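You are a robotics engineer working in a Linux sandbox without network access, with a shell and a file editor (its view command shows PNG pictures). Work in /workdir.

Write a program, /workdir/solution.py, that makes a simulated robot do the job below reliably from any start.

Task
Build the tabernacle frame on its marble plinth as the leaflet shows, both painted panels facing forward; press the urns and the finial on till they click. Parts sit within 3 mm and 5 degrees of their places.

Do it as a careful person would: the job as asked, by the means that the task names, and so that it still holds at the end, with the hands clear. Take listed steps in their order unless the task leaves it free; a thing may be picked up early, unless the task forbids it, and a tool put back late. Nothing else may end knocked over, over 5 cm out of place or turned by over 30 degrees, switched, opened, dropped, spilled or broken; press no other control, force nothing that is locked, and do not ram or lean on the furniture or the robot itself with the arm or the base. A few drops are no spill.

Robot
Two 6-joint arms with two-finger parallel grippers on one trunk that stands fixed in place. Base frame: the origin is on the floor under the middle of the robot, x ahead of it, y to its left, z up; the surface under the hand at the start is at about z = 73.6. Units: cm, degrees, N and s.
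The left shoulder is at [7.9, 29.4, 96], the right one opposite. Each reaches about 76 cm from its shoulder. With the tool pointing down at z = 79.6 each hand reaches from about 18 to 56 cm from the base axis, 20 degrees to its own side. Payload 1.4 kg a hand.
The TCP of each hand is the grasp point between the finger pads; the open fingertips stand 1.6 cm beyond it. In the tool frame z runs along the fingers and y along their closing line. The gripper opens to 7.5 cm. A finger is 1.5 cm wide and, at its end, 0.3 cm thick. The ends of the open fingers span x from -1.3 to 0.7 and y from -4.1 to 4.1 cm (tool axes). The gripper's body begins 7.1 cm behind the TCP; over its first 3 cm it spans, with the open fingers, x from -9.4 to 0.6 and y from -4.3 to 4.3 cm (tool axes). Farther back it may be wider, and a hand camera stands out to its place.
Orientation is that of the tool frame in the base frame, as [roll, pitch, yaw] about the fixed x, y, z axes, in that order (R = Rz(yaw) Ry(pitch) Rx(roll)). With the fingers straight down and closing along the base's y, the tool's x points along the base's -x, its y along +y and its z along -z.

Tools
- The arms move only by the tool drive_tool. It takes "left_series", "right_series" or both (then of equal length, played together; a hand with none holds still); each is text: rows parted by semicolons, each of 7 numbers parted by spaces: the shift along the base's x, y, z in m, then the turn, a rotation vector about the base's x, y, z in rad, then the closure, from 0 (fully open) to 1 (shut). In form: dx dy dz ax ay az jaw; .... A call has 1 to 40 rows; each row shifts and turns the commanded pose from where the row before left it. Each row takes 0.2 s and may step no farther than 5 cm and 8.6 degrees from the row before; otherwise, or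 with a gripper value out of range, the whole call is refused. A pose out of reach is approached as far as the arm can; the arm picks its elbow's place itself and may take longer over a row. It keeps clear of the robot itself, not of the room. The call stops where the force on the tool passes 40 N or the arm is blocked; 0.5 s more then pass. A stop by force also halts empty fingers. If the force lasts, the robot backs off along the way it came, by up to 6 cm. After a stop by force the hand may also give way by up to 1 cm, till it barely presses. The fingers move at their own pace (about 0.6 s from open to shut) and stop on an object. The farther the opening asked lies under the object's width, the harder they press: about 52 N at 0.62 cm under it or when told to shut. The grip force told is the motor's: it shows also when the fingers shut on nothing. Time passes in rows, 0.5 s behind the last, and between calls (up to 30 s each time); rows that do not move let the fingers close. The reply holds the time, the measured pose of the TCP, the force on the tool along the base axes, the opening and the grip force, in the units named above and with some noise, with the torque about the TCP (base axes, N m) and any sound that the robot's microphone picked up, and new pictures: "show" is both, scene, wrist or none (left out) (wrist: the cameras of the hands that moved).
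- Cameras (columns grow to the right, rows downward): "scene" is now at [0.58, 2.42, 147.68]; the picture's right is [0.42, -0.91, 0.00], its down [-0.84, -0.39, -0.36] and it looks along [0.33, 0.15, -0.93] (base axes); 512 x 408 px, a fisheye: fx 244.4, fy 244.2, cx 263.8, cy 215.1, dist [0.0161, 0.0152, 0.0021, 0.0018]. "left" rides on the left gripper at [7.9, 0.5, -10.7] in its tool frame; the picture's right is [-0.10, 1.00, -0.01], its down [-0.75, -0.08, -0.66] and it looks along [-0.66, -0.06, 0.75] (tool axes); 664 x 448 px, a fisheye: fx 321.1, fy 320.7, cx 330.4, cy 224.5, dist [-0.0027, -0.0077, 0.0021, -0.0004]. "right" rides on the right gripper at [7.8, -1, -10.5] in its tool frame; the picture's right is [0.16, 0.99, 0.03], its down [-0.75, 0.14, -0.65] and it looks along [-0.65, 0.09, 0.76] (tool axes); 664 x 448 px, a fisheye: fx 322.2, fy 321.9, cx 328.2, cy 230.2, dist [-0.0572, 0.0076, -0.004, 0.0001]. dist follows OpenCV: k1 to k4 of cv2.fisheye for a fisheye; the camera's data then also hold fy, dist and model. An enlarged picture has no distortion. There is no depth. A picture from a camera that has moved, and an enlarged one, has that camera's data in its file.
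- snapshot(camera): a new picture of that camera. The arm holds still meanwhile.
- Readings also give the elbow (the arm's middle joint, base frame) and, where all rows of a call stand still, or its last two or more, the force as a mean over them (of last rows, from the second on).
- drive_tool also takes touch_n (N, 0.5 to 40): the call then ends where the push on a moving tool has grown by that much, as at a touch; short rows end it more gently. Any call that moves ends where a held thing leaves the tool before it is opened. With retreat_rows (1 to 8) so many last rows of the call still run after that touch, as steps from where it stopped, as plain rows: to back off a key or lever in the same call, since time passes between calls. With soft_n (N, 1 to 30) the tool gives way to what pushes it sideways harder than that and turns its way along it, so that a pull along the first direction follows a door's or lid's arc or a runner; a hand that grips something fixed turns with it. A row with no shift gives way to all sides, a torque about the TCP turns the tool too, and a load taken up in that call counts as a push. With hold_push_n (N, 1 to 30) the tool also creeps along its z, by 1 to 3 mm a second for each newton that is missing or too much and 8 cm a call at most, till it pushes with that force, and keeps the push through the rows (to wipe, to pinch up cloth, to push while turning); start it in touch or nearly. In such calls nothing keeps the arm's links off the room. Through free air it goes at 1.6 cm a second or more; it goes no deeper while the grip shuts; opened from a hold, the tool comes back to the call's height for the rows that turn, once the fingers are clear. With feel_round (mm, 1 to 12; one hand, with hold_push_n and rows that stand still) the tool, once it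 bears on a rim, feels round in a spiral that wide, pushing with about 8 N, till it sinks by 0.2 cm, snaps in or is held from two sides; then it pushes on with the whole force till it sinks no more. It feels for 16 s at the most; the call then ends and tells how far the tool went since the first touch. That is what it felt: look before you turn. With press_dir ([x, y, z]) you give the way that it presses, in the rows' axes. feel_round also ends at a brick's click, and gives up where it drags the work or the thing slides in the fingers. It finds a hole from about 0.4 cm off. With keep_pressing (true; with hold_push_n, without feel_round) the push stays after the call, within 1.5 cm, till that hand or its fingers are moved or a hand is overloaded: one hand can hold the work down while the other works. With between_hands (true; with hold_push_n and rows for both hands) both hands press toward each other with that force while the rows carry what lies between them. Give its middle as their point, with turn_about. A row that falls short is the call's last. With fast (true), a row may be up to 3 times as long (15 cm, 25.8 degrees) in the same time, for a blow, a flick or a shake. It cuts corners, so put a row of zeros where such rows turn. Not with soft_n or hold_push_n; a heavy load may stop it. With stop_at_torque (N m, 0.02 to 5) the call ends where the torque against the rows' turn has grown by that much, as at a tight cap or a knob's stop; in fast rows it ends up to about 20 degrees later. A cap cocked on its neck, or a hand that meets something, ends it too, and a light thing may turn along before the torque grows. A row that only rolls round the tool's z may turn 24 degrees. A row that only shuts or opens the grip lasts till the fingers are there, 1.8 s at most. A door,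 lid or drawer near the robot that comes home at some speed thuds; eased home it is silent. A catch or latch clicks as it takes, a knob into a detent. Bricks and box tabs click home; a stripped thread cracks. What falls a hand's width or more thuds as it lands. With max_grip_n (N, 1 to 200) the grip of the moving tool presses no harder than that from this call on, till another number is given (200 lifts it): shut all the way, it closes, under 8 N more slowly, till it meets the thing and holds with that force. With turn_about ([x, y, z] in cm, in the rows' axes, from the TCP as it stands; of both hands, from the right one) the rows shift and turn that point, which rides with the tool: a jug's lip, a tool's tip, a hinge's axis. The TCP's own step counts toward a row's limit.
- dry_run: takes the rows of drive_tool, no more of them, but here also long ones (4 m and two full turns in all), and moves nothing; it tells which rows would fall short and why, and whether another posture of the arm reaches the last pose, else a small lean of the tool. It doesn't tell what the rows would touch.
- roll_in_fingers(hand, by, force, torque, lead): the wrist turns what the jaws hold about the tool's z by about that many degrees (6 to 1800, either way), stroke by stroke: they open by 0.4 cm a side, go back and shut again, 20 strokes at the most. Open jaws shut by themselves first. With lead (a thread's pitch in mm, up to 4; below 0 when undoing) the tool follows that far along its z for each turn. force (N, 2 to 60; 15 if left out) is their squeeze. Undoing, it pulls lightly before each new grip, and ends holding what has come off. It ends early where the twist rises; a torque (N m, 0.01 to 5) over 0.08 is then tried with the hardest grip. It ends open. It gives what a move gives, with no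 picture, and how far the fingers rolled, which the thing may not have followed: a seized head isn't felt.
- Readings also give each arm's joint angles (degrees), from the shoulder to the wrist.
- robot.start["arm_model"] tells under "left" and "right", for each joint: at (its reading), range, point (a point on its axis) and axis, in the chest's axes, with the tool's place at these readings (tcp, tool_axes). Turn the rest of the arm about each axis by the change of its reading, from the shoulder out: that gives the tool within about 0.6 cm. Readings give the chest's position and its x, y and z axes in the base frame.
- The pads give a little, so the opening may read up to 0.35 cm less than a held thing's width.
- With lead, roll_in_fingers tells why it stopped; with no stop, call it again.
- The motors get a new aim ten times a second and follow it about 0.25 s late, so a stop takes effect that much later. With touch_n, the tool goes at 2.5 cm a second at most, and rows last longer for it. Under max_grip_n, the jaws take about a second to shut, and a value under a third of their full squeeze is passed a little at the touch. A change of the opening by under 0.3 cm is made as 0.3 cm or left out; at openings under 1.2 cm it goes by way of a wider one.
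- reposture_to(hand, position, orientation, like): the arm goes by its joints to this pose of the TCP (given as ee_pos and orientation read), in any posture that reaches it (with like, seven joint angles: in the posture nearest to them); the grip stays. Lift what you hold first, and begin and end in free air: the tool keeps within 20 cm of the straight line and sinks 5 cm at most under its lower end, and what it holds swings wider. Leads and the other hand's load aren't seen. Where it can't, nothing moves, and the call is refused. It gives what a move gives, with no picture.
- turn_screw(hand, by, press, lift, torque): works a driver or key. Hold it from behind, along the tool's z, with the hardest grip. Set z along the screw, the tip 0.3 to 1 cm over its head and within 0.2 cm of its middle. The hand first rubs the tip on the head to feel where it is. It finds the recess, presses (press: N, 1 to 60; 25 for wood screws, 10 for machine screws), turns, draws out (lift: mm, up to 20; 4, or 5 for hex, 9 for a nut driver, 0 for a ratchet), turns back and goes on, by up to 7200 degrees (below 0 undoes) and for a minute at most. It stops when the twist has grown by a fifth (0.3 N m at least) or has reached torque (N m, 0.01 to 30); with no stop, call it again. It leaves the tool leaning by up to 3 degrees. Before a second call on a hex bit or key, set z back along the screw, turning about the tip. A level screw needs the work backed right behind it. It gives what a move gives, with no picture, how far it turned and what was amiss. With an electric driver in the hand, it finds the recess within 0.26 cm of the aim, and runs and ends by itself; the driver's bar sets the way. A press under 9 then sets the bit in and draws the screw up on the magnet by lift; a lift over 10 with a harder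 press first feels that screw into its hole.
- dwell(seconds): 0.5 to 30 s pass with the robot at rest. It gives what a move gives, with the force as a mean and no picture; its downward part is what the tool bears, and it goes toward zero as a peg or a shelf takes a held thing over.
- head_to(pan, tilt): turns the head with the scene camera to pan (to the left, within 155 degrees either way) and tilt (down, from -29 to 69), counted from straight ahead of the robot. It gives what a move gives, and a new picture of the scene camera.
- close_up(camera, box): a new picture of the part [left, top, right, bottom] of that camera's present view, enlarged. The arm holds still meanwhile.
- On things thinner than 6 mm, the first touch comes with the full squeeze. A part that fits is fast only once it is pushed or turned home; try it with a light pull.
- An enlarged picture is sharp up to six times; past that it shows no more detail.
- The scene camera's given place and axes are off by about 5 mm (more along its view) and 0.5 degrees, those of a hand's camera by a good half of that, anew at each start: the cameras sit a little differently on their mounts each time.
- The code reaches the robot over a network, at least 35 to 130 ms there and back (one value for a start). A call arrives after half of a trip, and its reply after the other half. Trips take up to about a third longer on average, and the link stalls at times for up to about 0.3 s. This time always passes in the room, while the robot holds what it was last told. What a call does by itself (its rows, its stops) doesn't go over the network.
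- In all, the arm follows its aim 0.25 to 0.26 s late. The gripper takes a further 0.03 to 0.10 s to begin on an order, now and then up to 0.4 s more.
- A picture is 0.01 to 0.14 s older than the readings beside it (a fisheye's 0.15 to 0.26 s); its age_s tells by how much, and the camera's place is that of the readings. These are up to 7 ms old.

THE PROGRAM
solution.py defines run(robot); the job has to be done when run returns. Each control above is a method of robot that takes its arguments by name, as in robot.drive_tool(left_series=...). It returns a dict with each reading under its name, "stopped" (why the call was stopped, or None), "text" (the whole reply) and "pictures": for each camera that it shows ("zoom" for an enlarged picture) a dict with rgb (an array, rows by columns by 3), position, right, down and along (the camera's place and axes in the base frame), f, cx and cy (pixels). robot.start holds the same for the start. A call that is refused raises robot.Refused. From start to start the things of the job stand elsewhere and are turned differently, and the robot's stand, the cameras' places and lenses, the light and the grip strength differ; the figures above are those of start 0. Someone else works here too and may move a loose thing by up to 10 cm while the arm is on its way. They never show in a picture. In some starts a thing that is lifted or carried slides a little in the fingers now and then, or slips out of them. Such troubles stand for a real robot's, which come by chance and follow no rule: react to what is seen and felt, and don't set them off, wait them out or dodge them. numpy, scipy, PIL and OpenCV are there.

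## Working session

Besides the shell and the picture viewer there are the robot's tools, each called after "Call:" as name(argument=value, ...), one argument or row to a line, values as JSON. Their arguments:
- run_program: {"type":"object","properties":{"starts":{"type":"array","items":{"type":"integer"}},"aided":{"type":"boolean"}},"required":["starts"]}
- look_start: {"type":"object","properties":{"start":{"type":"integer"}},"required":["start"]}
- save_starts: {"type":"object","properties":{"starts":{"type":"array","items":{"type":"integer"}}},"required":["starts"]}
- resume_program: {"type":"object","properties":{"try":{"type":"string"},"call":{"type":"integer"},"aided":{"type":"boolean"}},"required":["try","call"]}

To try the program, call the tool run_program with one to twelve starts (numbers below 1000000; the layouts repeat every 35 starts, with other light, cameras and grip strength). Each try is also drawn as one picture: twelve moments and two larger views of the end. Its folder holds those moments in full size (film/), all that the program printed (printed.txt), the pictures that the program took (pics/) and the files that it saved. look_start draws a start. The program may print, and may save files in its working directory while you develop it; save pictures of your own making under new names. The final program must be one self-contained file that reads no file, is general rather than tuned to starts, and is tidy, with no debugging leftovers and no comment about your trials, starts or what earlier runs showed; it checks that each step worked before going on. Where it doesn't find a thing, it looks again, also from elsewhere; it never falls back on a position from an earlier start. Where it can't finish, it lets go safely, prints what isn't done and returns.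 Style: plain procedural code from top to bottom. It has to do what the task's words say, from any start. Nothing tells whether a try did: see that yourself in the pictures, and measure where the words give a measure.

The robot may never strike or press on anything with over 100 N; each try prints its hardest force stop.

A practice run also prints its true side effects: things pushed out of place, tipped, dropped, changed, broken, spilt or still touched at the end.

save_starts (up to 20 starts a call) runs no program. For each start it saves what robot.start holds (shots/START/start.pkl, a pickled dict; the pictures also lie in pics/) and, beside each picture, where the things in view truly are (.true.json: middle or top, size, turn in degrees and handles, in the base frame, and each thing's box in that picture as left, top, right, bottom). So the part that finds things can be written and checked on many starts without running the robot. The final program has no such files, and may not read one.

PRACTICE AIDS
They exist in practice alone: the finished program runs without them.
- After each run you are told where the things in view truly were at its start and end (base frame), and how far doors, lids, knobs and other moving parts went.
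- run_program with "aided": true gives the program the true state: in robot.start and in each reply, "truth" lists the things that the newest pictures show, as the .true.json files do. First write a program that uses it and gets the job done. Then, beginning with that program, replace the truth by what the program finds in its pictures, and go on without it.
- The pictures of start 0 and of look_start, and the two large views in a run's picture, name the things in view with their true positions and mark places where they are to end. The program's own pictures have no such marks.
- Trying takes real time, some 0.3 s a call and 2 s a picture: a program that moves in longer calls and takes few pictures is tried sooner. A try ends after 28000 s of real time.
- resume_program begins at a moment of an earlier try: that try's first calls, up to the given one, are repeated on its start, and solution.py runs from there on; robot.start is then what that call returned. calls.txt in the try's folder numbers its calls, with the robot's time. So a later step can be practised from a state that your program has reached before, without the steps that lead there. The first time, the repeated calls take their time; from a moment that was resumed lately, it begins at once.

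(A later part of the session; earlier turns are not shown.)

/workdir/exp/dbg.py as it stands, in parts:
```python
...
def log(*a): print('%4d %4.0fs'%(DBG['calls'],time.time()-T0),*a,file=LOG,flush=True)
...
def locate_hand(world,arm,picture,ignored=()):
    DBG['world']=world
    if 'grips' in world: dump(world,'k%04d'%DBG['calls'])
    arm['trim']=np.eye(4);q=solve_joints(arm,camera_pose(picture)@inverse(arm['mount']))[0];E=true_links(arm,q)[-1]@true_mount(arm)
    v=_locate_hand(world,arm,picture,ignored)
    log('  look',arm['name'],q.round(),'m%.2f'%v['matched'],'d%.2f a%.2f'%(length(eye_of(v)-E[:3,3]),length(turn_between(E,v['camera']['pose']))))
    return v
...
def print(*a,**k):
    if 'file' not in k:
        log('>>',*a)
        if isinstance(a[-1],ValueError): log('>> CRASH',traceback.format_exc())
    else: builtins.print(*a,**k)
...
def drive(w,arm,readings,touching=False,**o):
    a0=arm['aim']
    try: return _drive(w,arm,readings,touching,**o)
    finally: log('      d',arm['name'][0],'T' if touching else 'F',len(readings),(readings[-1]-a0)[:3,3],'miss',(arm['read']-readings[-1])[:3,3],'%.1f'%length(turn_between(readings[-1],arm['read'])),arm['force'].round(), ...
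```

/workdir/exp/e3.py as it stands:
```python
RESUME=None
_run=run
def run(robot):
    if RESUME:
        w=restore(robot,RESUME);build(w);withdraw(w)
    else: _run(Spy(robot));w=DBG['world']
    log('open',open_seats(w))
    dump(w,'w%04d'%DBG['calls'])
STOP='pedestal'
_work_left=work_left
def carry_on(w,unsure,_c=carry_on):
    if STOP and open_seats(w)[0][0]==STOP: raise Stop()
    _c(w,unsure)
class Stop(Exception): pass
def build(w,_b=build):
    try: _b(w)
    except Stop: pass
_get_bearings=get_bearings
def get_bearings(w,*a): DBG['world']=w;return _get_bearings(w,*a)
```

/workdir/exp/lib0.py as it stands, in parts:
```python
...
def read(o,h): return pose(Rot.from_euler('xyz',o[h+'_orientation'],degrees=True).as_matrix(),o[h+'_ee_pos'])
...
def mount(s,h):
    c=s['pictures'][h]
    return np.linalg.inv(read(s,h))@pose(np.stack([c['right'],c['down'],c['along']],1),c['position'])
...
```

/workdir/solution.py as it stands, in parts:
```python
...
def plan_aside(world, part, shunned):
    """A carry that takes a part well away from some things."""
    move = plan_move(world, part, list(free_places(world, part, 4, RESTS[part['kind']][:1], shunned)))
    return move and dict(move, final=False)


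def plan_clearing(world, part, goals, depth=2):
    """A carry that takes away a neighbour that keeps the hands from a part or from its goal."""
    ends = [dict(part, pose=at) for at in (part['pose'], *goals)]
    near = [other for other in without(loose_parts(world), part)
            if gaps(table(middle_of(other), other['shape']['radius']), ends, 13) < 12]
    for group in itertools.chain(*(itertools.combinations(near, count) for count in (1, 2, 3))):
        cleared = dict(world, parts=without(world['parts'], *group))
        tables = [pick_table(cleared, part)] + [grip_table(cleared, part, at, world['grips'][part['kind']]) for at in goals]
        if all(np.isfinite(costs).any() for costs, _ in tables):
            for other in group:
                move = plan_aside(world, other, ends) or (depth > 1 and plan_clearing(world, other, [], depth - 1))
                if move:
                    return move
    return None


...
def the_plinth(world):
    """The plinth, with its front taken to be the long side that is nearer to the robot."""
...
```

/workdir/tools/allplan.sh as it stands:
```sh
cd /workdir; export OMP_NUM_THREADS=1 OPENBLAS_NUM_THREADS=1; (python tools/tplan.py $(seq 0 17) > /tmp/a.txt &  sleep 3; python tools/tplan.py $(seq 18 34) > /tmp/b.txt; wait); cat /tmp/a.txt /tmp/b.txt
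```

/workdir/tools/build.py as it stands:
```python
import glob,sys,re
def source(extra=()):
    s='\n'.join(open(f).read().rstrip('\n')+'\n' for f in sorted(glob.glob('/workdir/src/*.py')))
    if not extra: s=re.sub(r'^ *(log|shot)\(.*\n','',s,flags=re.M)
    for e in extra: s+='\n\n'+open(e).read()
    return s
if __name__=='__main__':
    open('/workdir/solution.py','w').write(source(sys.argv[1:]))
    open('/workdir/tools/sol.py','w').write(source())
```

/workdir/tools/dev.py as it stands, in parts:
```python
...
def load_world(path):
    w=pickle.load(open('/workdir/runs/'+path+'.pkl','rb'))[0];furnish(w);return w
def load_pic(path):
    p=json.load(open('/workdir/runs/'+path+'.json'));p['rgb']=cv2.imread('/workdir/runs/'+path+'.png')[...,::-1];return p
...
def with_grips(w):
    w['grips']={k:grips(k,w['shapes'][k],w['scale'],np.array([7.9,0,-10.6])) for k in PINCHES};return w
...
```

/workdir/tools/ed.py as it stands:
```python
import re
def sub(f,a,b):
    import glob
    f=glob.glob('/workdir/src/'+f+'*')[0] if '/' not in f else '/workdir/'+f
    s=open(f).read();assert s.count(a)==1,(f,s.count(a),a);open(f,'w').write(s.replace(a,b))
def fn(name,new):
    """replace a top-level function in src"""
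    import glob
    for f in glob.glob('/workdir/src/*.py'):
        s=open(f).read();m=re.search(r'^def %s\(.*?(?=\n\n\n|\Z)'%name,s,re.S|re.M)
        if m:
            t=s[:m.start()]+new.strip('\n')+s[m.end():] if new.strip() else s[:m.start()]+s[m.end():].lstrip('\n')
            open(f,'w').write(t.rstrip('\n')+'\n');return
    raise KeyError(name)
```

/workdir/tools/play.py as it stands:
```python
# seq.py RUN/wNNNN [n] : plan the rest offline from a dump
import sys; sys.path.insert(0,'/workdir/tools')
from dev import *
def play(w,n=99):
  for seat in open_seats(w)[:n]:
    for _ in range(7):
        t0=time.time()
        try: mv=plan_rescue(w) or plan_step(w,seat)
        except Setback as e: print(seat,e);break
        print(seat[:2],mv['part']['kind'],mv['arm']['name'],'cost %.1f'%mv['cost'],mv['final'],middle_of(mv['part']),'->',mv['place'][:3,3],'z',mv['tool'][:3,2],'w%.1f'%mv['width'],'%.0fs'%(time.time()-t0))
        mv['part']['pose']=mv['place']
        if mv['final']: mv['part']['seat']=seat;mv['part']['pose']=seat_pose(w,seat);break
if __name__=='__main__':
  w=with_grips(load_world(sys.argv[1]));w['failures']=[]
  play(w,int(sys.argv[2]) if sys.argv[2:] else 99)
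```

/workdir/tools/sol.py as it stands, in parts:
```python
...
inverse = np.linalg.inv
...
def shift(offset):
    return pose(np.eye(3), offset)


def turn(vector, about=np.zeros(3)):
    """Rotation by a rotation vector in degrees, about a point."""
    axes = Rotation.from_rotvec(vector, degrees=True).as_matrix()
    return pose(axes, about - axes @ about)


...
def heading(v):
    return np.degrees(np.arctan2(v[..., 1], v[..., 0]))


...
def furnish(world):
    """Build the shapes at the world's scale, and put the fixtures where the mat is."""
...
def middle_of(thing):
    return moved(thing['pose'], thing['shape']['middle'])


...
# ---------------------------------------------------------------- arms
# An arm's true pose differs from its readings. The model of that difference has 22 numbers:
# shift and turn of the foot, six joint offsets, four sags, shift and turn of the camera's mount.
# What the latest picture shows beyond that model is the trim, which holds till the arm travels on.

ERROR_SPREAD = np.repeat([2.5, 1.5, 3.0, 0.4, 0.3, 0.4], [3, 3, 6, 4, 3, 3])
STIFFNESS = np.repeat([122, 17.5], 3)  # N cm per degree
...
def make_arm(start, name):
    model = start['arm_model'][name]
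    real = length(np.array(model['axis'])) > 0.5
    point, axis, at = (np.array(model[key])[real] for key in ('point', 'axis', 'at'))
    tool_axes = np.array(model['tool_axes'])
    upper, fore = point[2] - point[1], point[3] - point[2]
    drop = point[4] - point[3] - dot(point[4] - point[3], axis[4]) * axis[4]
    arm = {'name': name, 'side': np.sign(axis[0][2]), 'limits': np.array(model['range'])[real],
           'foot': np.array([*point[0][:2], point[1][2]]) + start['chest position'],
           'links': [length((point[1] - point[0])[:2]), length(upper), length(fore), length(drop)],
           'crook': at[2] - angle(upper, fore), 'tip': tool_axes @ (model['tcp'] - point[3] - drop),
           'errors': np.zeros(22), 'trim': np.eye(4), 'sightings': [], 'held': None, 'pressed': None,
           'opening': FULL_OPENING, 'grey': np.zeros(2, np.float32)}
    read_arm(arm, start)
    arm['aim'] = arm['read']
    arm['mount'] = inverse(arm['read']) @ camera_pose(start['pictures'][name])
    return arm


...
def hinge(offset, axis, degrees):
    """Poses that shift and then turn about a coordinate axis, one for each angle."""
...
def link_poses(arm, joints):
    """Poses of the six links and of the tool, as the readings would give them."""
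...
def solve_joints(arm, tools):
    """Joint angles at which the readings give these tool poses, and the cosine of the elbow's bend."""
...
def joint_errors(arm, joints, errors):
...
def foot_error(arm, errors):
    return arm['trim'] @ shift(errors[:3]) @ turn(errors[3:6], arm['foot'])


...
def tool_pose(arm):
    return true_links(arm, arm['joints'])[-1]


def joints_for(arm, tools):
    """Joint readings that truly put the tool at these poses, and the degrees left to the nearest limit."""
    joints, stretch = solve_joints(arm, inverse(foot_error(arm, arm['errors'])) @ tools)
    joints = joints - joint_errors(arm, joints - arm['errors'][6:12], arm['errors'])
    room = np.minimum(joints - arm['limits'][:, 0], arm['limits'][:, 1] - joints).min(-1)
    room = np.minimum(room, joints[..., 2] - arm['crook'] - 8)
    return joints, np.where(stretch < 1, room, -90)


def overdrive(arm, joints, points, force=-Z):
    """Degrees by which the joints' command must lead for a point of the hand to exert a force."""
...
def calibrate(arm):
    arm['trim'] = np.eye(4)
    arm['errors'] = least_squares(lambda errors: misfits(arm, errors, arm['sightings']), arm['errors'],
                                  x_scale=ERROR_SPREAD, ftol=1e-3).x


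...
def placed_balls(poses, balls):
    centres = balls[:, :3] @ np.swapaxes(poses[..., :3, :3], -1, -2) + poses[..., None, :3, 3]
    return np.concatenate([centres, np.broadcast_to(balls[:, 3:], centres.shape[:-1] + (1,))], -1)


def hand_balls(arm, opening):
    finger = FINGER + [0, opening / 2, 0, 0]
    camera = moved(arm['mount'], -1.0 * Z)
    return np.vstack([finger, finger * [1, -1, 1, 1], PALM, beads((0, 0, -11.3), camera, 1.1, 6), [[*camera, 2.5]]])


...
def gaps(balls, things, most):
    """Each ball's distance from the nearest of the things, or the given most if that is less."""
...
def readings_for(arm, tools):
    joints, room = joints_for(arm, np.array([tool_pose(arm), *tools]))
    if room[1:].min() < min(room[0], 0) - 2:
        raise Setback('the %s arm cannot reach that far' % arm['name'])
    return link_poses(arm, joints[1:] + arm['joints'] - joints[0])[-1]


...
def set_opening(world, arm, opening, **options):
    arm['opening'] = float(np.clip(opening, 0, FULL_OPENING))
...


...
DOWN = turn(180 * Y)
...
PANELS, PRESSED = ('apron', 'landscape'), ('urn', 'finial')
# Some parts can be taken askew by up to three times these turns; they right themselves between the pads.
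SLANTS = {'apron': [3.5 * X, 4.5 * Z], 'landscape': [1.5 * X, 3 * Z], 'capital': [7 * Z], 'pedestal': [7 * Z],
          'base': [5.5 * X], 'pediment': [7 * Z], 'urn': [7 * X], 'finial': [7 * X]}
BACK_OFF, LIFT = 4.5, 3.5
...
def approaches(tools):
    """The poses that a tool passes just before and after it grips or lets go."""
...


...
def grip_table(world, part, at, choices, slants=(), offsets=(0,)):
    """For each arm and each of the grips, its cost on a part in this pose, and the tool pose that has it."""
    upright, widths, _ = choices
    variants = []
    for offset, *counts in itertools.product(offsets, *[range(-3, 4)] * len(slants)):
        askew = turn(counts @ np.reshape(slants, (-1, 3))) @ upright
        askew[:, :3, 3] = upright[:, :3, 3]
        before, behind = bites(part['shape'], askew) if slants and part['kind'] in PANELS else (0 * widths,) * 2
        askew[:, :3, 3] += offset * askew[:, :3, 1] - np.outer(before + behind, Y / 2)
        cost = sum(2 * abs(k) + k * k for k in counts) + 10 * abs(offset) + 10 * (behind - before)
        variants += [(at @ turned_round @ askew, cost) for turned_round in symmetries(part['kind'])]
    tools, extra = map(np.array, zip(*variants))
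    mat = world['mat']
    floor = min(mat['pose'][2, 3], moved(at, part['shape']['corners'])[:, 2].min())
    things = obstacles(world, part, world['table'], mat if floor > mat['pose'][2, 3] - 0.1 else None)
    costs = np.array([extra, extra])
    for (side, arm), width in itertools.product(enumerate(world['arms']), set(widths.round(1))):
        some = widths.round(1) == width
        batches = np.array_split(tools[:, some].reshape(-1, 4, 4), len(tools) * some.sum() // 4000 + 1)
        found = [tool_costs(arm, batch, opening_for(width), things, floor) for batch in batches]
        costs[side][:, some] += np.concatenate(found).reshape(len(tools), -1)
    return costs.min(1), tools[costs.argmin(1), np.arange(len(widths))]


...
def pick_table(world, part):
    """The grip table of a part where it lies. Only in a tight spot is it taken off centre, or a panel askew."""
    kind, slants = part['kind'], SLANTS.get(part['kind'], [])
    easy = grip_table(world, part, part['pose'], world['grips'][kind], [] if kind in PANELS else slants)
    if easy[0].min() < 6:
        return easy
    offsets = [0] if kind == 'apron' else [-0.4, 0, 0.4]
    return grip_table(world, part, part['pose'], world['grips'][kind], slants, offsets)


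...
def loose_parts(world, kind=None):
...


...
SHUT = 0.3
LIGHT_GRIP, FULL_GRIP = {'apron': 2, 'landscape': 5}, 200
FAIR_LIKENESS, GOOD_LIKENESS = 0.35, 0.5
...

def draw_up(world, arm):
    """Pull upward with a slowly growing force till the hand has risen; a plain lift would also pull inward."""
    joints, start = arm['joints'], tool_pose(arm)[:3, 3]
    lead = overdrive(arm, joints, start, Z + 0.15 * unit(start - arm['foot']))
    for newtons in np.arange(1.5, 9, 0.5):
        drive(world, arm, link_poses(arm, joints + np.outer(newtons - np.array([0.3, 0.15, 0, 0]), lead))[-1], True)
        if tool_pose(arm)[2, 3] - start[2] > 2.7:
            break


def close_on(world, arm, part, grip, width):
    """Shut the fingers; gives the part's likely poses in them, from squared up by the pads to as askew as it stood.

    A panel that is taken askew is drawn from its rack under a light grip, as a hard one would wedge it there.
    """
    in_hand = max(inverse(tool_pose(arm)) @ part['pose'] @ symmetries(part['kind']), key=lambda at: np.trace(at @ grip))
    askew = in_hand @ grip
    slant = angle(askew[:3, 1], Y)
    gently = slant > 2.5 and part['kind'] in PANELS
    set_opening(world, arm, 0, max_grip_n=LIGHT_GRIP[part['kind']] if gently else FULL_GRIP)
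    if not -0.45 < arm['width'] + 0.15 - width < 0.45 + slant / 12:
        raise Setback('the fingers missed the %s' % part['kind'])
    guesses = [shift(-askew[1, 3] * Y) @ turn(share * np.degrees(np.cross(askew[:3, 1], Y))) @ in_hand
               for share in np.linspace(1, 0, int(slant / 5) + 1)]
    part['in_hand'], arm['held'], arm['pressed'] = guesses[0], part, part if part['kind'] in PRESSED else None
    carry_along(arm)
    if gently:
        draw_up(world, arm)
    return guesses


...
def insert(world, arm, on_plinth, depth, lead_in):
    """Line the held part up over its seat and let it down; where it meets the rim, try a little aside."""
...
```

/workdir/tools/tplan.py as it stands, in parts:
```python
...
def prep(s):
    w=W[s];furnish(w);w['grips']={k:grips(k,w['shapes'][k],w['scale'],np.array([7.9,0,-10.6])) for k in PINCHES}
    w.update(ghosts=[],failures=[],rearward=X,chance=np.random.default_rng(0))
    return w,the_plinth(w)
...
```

```bash
cd /workdir/tools && cat > e.py <<'E'
from ed import *
sub('60',"""# An arm's true pose differs from its readings. The model of that difference has 22 numbers:
# shift and turn of the foot, six joint offsets, four sags, shift and turn of the camera's mount.
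""","""# An arm's true pose differs from its readings. The model of that difference has 23 numbers: shift and turn
# of the foot, six joint offsets, four sags, shift and turn of the camera's mount, and reach lost at full stretch.
""")
sub('60',"np.repeat([2.5, 1.5, 3.0, 0.4, 0.3, 0.4], [3, 3, 6, 4, 3, 3])","np.repeat([2.5, 1.5, 3.0, 0.4, 0.3, 0.4, 0.5], [3, 3, 6, 4, 3, 3, 1])")
sub('60',"'errors': np.zeros(22)","'errors': 0 * ERROR_SPREAD")
fn('true_links','''def least_bend(joints, errors):
    """A foot that seems to stand forward lends a straight arm no reach: the elbow seems to keep this much bend."""
    lost = (0.48 * errors[9] + errors[22]) * np.cos(np.radians(joints[..., 0]))
    return 22.6 * np.sqrt(np.maximum(lost, 1e-6))


def with_bend(arm, joints, bend):
    return joints + np.multiply.outer(bend + arm['crook'] - joints[..., 2], [0, -0.5, 1, -0.5, 0, 0])


def true_links(arm, joints, errors=None):
    errors = arm['errors'] if errors is None else errors
    foot, least = foot_error(arm, errors), least_bend(joints, errors)
    bend = np.maximum(joints[..., 2] - arm['crook'], least / np.sqrt(2))
    seeming = with_bend(arm, joints, np.hypot(bend, least ** 2 / bend / 2))
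    return [foot @ link for link in link_poses(arm, seeming + joint_errors(arm, joints, errors))]
''')
fn('joints_for','''def joints_for(arm, tools):
    """Joint readings that truly put the tool at these poses, and the degrees left to the nearest limit."""
    joints, stretch = solve_joints(arm, inverse(foot_error(arm, arm['errors'])) @ tools)
    joints = joints - joint_errors(arm, joints - arm['errors'][6:12], arm['errors'])
    seeming, least = np.maximum(joints[..., 2] - arm['crook'], 0), least_bend(joints, arm['errors'])
    spare = np.sqrt(np.maximum(seeming ** 2 - least ** 2, 0))
    joints = with_bend(arm, joints, (np.hypot(seeming, least) + spare) / 2)
    room = np.minimum(joints - arm['limits'][:, 0], arm['limits'][:, 1] - joints).min(-1)
    return joints, np.where(stretch < 1, np.minimum(room, spare - 8), -90)
''')
fn('draw_up','''def draw_up(world, arm):
    """Raise the hand while rocking it to and fro, so that a panel does not stay wedged in its rack."""
    tool, shares = tool_pose(arm), np.linspace(0, 1, 37)
    offsets = np.outer(shares, 2.8 * Z) + np.outer(0.4 * np.sqrt(1 - shares) * np.sin(12 * np.pi * shares), tool[:3, 1])
    way = np.array([shift(offset) @ tool for offset in offsets])
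    drive(world, arm, readings_for(arm, [tool, *way[joints_for(arm, way)[1] > 0]]), touching=True)
    log('    draw 0', (tool_pose(arm) - tool)[:3, 3], arm['width'])
''')
sub('85',"{'apron': 2, 'landscape': 5}","{'apron': 3, 'landscape': 5}")
sub('85',"""    set_opening(world, arm, 0, max_grip_n=LIGHT_GRIP[part['kind']] if gently else FULL_GRIP)
""","""    for _ in range(1 + gently):
        set_opening(world, arm, 0, max_grip_n=LIGHT_GRIP[part['kind']] if gently else FULL_GRIP)
""")
sub('80',"'capital': [7 * Z], 'pedestal': [7 * Z],\n          'base'","'capital': [7 * Z],\n          'pedestal': [7 * Z, 7 * X], 'base'")
sub('80',"[] if kind in PANELS else slants)","[] if kind in PANELS else slants[:1])")
sub('80',"[0] if kind == 'apron' else","[0] if kind in ('apron', 'pedestal') else")
E
python e.py
python - <<'E'
s=open('/workdir/tools/dev.py').read()
s=s.replace("[0];furnish(w);return w\n","[0];furnish(w);pad(w);return w\ndef pad(w):\n    for a in w['arms']:\n        if len(a['errors'])<23:\n            a['errors']=np.append(a['errors'],0)\n            if a['sightings']: calibrate(a)\n")
open('/workdir/tools/dev.py','w').write(s)
s=open('/workdir/tools/tplan.py').read()
s=s.replace("furnish(w);","furnish(w);pad(w);")
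open('/workdir/tools/tplan.py','w').write(s)
E
grep -n "def restore" -A14 ../exp/dbg.py; ls ../runs/041_start93/w*; export OMP_NUM_THREADS=1; python play.py 041_start93/w0192 1; python play.py 041_start93/w0381 1;python play.py 040_start58/w0127 2
```

```text
37:def restore(robot,path):
38-    w,DBG['truth0'],DBG['calls']=pickle.load(open('/workdir/runs/'+path+'.pkl','rb'))
39-    w['robot']=Spy(robot);w.setdefault('ghosts',[]);w.setdefault('failures',[]);furnish(w);w['grips']={k:grips(k,w['shapes'][k],w['scale'],np.array([7.9,0,-10.6])) for k in PINCHES};DBG['world']=w;DBG['tiles']=1
40-    for a in w['arms']: read_arm(a,robot.start);a['aim']=a['read'];a.setdefault('pressed',None)
41-    return w
42-def shot(view,things,name):
43-    if isinstance(view,list): return [shot(v,things,name+'_s'*k) for k,v in enumerate(view)]
44-    im=np.ascontiguousarray(np.clip(view['rgb']-30,0,255).astype(np.uint8)[...,::-1])
45-    for t in things:
46-        p,_,w,_=seen_contour(view,t,blockers(DBG['world']))
47-        for u,k in zip(project(view,p),w): cv2.circle(im,tuple(np.round(u*8).astype(int)),4,(0,255,0) if k>.5 else (255,0,255),-1,cv2.LINE_AA,3)
48-    cv2.imwrite('o%04d_%s.jpg'%(DBG['calls'],name),im[::-1,::-1] if view['dist'] is not None else im)
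49-_see_held=see_held
50-def see_held(world,arm,view,*a):
51-    p=arm['held'];h=p['in_hand'];m=-1
../runs/041_start93/w0052.pkl
../runs/041_start93/w0090.pkl
../runs/041_start93/w0122.pkl
../runs/041_start93/w0165.pkl
../runs/041_start93/w0192.pkl
../runs/041_start93/w0209.pkl
../runs/041_start93/w0227.pkl
../runs/041_start93/w0245.pkl
../runs/041_start93/w0259.pkl
../runs/041_start93/w0274.pkl
../runs/041_start93/w0295.pkl
../runs/041_start93/w0317.pkl
../runs/041_start93/w0338.pkl
../runs/041_start93/w0360.pkl
../runs/041_start93/w0381.pkl
../runs/041_start93/w0389.pkl
('pedestal', 7.5, 2, 1.2) no hand can bring the pedestal to its seat
('pedestal', 7.5, 2, 1.2) no hand can bring the pedestal to its seat
('pedestal', -7.5) pedestal right cost 15.2 True [ 50.92 -40.64  76.56] -> [55.07 13.89 76.07] z [ 0.74 -0.21 -0.64] w0.8 1s
('pedestal', 7.5, 2, 1.2) no hand can bring the pedestal to its seat
```

```bash
cd /workdir/tools && cat > /tmp/t.py <<'E'
import sys; sys.path.insert(0,'/workdir/tools')
from dev import *
for path in ('041_start93/w0381','041_start93/w0192','042_start58/w0138'):
  w=with_grips(load_world(path));w['failures']=[]
  p=max(loose_parts(w,'pedestal'),key=lambda p:p['pose'][0,3]);arm=w['arms'][1];arm['trim']=np.eye(4)
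  h=heading(middle_of(p)-arm['foot']);hand=hand_balls(arm,2.8)
  print(path,arm['errors'][[0,9,22]],p['pose'][:3,3])
  for sl in (0,14,21,30,40):
    out=[]
    for pitch in (55,58,60,62):
      res=[]
      for dy in range(-24,25,4):
       for sg in (1,-1):
        tool=shift(p['pose'][:3,3]+4.35*w['scale']*Z)@turn((h+dy)*Z)@turn(sg*sl*X)@turn(-pitch*Y)@DOWN@shift(-1.25*Z)
        t=np.array([shift(d*X)@tool for d in np.arange(-2,3,.05)])
        ok=joints_for(arm,t)[1]>-7.9
        spare=-2+.05*ok.sum()
        b=placed_balls(tool,hand)
        res.append((spare,(b[:,2]-1.2*b[:,3]).min()-w['mat']['pose'][2,3],gaps(b,[w['racks']],3).min(),dy*sg,joints_for(arm,approaches(tool))[1][:3].round()))
      r=max(res,key=lambda r:r[0]);out.append('%d: %.2f f%.1f r%.1f y%d %s'%(pitch,*r))
    print(sl,' | '.join(out))
E
OMP_NUM_THREADS=1 python /tmp/t.py
```

```text
041_start93/w0381 [ 2.25  5.42 -0.27] [ 79.06 -25.66  75.25]
0 55: -1.50 f1.0 r1.9 y0 [-8. -8. -8.] | 58: -0.55 f0.2 r1.3 y0 [-8. -8. -8.] | 60: 0.00 f-0.3 r1.0 y0 [-8. -8. -8.] | 62: 0.60 f-0.9 r0.7 y0 [9. 9. 8.]
14 55: -0.95 f0.9 r1.5 y-16 [-8. -8. -8.] | 58: -0.10 f0.1 r0.5 y-12 [-8. -8. -8.] | 60: 0.45 f-0.4 r0.1 y-12 [6. 6. 5.] | 62: 0.95 f-1.0 r-0.2 y-12 [14. 14. 13.]
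21 55: -0.35 f0.8 r2.1 y-24 [-8. -8. -8.] | 58: 0.40 f0.1 r1.8 y-20 [6. 6. 4.] | 60: 0.90 f-0.5 r1.7 y-20 [13. 13. 13.] | 62: 1.35 f-1.0 r1.7 y-20 [18. 18. 18.]
30 55: 0.60 f0.8 r2.1 y-24 [10.  9.  8.] | 58: 1.25 f0.0 r1.5 y-24 [17. 18. 17.] | 60: 1.65 f-0.4 r1.2 y-24 [21. 22. 21.] | 62: 2.05 f-0.9 r0.9 y-24 [24. 25. 25.]
40 55: 1.50 f0.7 r2.0 y-24 [20. 20. 20.] | 58: 2.10 f0.1 r1.5 y-24 [25. 26. 26.] | 60: 2.45 f-0.4 r1.1 y-24 [27. 28. 29.] | 62: 2.75 f-0.8 r0.8 y-24 [30. 31. 31.]
041_start93/w0192 [ 2.23  5.45 -0.33] [ 79.15 -25.72  75.25]
0 55: -1.55 f1.0 r2.0 y0 [-8. -8. -8.] | 58: -0.60 f0.2 r1.4 y0 [-8. -8. -8.] | 60: -0.05 f-0.3 r1.0 y0 [-8. -8. -8.] | 62: 0.55 f-0.9 r0.8 y0 [8. 8. 7.]
14 55: -1.00 f0.9 r1.5 y-16 [-8. -8. -8.] | 58: -0.15 f0.1 r0.5 y-12 [-8. -8. -8.] | 60: 0.40 f-0.4 r0.1 y-12 [5. 5. 4.] | 62: 0.90 f-1.0 r-0.2 y-12 [13. 13. 13.]
21 55: -0.40 f0.8 r2.1 y-24 [-8. -8. -8.] | 58: 0.35 f0.1 r1.8 y-20 [5. 5. 3.] | 60: 0.85 f-0.5 r1.7 y-20 [12. 13. 12.] | 62: 1.30 f-1.0 r1.6 y-20 [17. 18. 17.]
30 55: 0.55 f0.8 r2.0 y-24 [9. 9. 8.] | 58: 1.20 f0.0 r1.5 y-24 [17. 17. 17.] | 60: 1.60 f-0.4 r1.1 y-24 [21. 21. 21.] | 62: 2.00 f-0.9 r0.9 y-24 [24. 24. 24.]
40 55: 1.45 f0.7 r1.9 y-24 [19. 20. 20.] | 58: 2.05 f0.1 r1.4 y-24 [24. 25. 25.] | 60: 2.40 f-0.4 r1.0 y-24 [27. 28. 28.] | 62: 2.70 f-0.8 r0.7 y-24 [29. 30. 31.]
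042_start58/w0138 [2.44 5.06 0.11] [ 79.5  -27.51  74.07]
0 55: -1.90 f1.3 r2.3 y0 [-8. -8. -8.] | 58: -0.95 f0.4 r1.7 y0 [-8. -8. -8.] | 60: -0.40 f-0.1 r1.4 y0 [-8. -8. -8.] | 62: 0.15 f-0.6 r1.1 y0 [ 1.  1. -1.]
14 55: -1.35 f1.0 r1.4 y-12 [-8. -8. -8.] | 58: -0.50 f0.2 r0.7 y-12 [-8. -8. -8.] | 60: 0.00 f-0.3 r0.4 y-12 [-8. -8. -8.] | 62: 0.55 f-0.4 r3.0 y-12 [8. 8. 8.]
21 55: -0.75 f0.9 r2.1 y-20 [-8. -8. -8.] | 58: 0.00 f0.2 r1.8 y-20 [-8. -8. -8.] | 60: 0.50 f-0.3 r0.9 y-16 [7. 8. 7.] | 62: 0.95 f-0.8 r0.8 y-16 [14. 14. 14.]
30 55: 0.25 f0.8 r1.9 y-24 [2. 3. 1.] | 58: 0.85 f0.1 r1.3 y-24 [13. 13. 13.] | 60: 1.25 f-0.4 r1.0 y-24 [17. 18. 18.] | 62: 1.60 f-0.9 r0.7 y-24 [20. 21. 21.]
40 55: 1.15 f0.6 r1.8 y-24 [16. 17. 17.] | 58: 1.70 f0.0 r1.2 y-24 [21. 22. 23.] | 60: 2.05 f-0.4 r0.8 y-24 [24. 25. 26.] | 62: 2.35 f-0.8 r0.5 y-24 [27. 28. 28.]
```

```bash
cd /workdir/tools && cat > e.py <<'E'
from ed import *
sub('80',"""    variants = []
    for offset""","""    spins, variants = hinge(0 * Z, 2, heading(upright[:, :3, 1] + 1e-6 * Y) - 90), []
    for offset""")
sub('80',"askew = turn(counts @ np.reshape(slants, (-1, 3))) @ upright","askew = spins @ turn(counts @ np.reshape(slants, (-1, 3))) @ inverse(spins) @ upright")
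sub('80',"'pedestal': [7 * Z, 7 * X]","'pedestal': [7 * Z, 11 * X]")
E
python e.py; grep -n "^inverse\|def inverse\|def heading" -A2 ../src/*.py | head;  export OMP_NUM_THREADS=1; python play.py 041_start93/w0192 1; python play.py 041_start93/w0381 1;python play.py 040_start58/w0127 2; cd ..; bash tools/allplan.sh
```

```text
../src/10_geom.py:5:inverse = np.linalg.inv
../src/10_geom.py-6-
../src/10_geom.py-7-
--
../src/10_geom.py:48:def heading(v):
../src/10_geom.py-49-    return np.degrees(np.arctan2(v[..., 1], v[..., 0]))
../src/10_geom.py-50-
('pedestal', 7.5) pedestal right cost 37.6 True [ 79.15 -25.72  77.65] -> [54.43  0.98 77.16] z [ 0.87  0.11 -0.48] w0.8 2s
('pedestal', 7.5) pedestal right cost 37.4 True [ 79.06 -25.66  77.65] -> [54.41  1.06 77.16] z [ 0.87  0.12 -0.48] w0.8 2s
('pedestal', -7.5) pedestal right cost 15.2 True [ 50.92 -40.64  76.56] -> [55.07 13.89 76.07] z [ 0.74 -0.21 -0.64] w0.8 1s
('pedestal', 7.5) landscape right cost 23.9 False [ 69.81 -24.05  80.42] -> [63.02 16.55 74.16] z [ 0.6  -0.72 -0.34] w1.0 4s
('pedestal', 7.5) landscape left cost 9.0 False [63.02 16.55 80.42] -> [50.82 48.11 74.16] z [ 0.56  0.32 -0.77] w1.0 3s
('pedestal', 7.5) pedestal right cost 35.2 True [ 79.38 -27.49  76.56] -> [55.11 -0.43 76.07] z [ 0.87  0.12 -0.47] w0.8 2s
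 0: l3 l2 rp7 l2 l5 r5 l2 r2 r+l1 l5 r4 l2 l3 l/11 - l10 - 6s
 1: l2 l2 r4 l2 l4 rp/31 l3 r3 l5 l4 r5 l3 l3 l4 - r7 - 10s
 2: l4 l3 rp7 l1 l5 r4 r2 r1 r2 l7 - l2 l2 l/7 - l10 r+l4 9s
 3: l+r3 r4 r2 l+r2 r6 r5 r3 r3 r3 r5 r2 l+r3 l+r3 lp16 - l15 - 7s
 4: l3 l2 r2 l2 l4 l5 l2 r3 r2 l6 r3 l3 l7 l/14 - r+l5 - 7s
 5: l2 l2 l3 l1 l4 l5 l2 r3 l6 l2 l3 l2 l2 l/13 - r13 - 6s
 6: l+l3 l3 lp10 l1 r6 r6 r2 r2 r+l2 l2 l5 l2 l3 l/15 - r6 - 6s
 7: r+l2 l2 r2 l3 r6 r5 r4 r2 r2 l11 - r5 l+r4 l+r5 - r6 r5 6s
 8: l+r4 l2 r3 l2 l4 r5 r3 r3 r7 r10 r7 l5 l5 l5 - r+l3 - 6s
 9: l16 l3 r3 l1 r7 r7 r3 r2 r+l2 l3 l2 l3 l3 l6 - r13 - 5s
10: l3 l2 l2 l1 r+l4 rp28 l3 r3 r6 l6 r+r4 l+r8 lp13 lp18 - l5 - 12s
11: l2 l2 l2 l1 l4 r7 l2 l2 l6 r+l2 r+l2 l2 l2 l3 - r+l2 - 5s
12: r7 r3 r4 r1 r5 rp14 r2 r2 r+r2 r3 r2 r4 l6 r5 - r+l5 - 7s
13: l11 l2 r3 l2 l5 (land)r+rp/33 r3 r2 r+l2 l3 l3 l3 l3 l4 - r+r6 - 9s
14: l2 l2 l2 l10 l4 l6 l2 l2 l+l2 l2 l/9 l2 l3 lp16 - r+l7 - 7s
15: l/+l2 l2 l3 l3 l5 r7 r3 r3 r+l1 r7 r10 l2 l3 l5 - r9 - 6s
16: (capi)l+l+r2 r3 r4 l1 l4 r4 r2 r2 r2 l2 r2 l4 l5 l4 - r10 - 5s
17: r+r2 r2 rp/21 l2 l5 r6 r2 r2 r+l2 r7 r7 l4 l5 l5 - r6 - 4s
18: l3 l2 r2 l1 l4 r8 l3 r2 r2 l3 r3 l3 l4 l4 - r+l4 - 9s
19: l5 r4 r4 l1 l4 r4 r1 r1 r1 l2 r2 l2 l2 l3 - l/18 - 5s
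20: l/+l2 r4 rp9 l1 l4 r9 r3 l3 r+l1 l2 r+l2 l2 lp15 l5 - r+r5 - 8s
21: l7 l3 r2 l1 l5 rp/25 r3 r1 r2 r4 r2 l6 l4 l8 - r12 - 9s
22: l6 l2 r2 l1 l5 l5 l3 r3 r+l1 r+l2 r7 l3 l4 l6 - r6 - 7s
23: l/+l4 rp9 (land)r+rp//27 l2 l5 r6 r4 r3 l5 l7 r/12 lp23 lp14 lp16 - r+l4 - 10s
24: l3 l2 l2 l3 l5 r7 l3 r2 r+l1 l3 r7 l3 l3 l5 - r+l4 - 7s
25: r+l2 l2 rp8 l2 l6 r5 l3 r3 r+r4 l6 r3 l+r4 r8 lp16 - r22 - 6s
26: (urn)l+l7 l2 l2 l5 l6 - l2 l2 l+l1 l3 l9 l6 l5 l8 - l4 l6 13s
27: l+l2 l2 - l2 l5 l6 l3 r2 l/39 l3 r8 l3 l4 lp16 - r11 r+r5 10s
28: l2 l2 r3 l1 l6 r9 l2 r2 r3 l6 r3 l7 l+r5 l+r6 - l/16 - 6s
29: l3 l4 rp8 l1 l4 r5 l3 r2 r+l1 r+l2 r4 l2 l7 l3 - r17 - 5s
30: r+r3 r4 r2 l2 r6 rp/20 r2 r2 r2 l3 l4 l4 l4 l/14 - r20 - 4s
31: r+l2 l2 r2 l2 l5 (land)r+r6 r3 r2 r3 l7 r3 l8 l+r4 lp17 - l10 - 9s
32: r+r2 r3 rp6 r2 r5 r5 r2 r2 r2 l4 r5 l4 l5 lp16 - r8 - 4s
33: (urn)r+l+l2 l2 r6 l3 l5 l6 l3 r3 r6 l7 r8 lp23 l+lp13 lp16 - r12 - 6s
34: l5 l3 r3 l6 l4 r5 l3 r3 l4 l2 - l2 l3 l3 - r8 l/13 5s
```

```bash
cd /workdir/tools && cat > e.py <<'E'
from ed import *
sub('80',"""                move = plan_aside(world, other, ends) or (depth > 1 and plan_clearing(world, other, [], depth - 1))
""","""                move = plan_aside(world, other, ends + [the_plinth(world)]) or plan_aside(world, other, ends)
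                move = move or (depth > 1 and plan_clearing(world, other, [], depth - 1))
""")
E
python e.py; cd ..; sed -i "s/^STOP='pedestal'/STOP=None/" exp/e3.py && python tools/build.py exp/dbg.py exp/e3.py && grep -n "^STOP" solution.py
```

```text
2457:STOP=None
```

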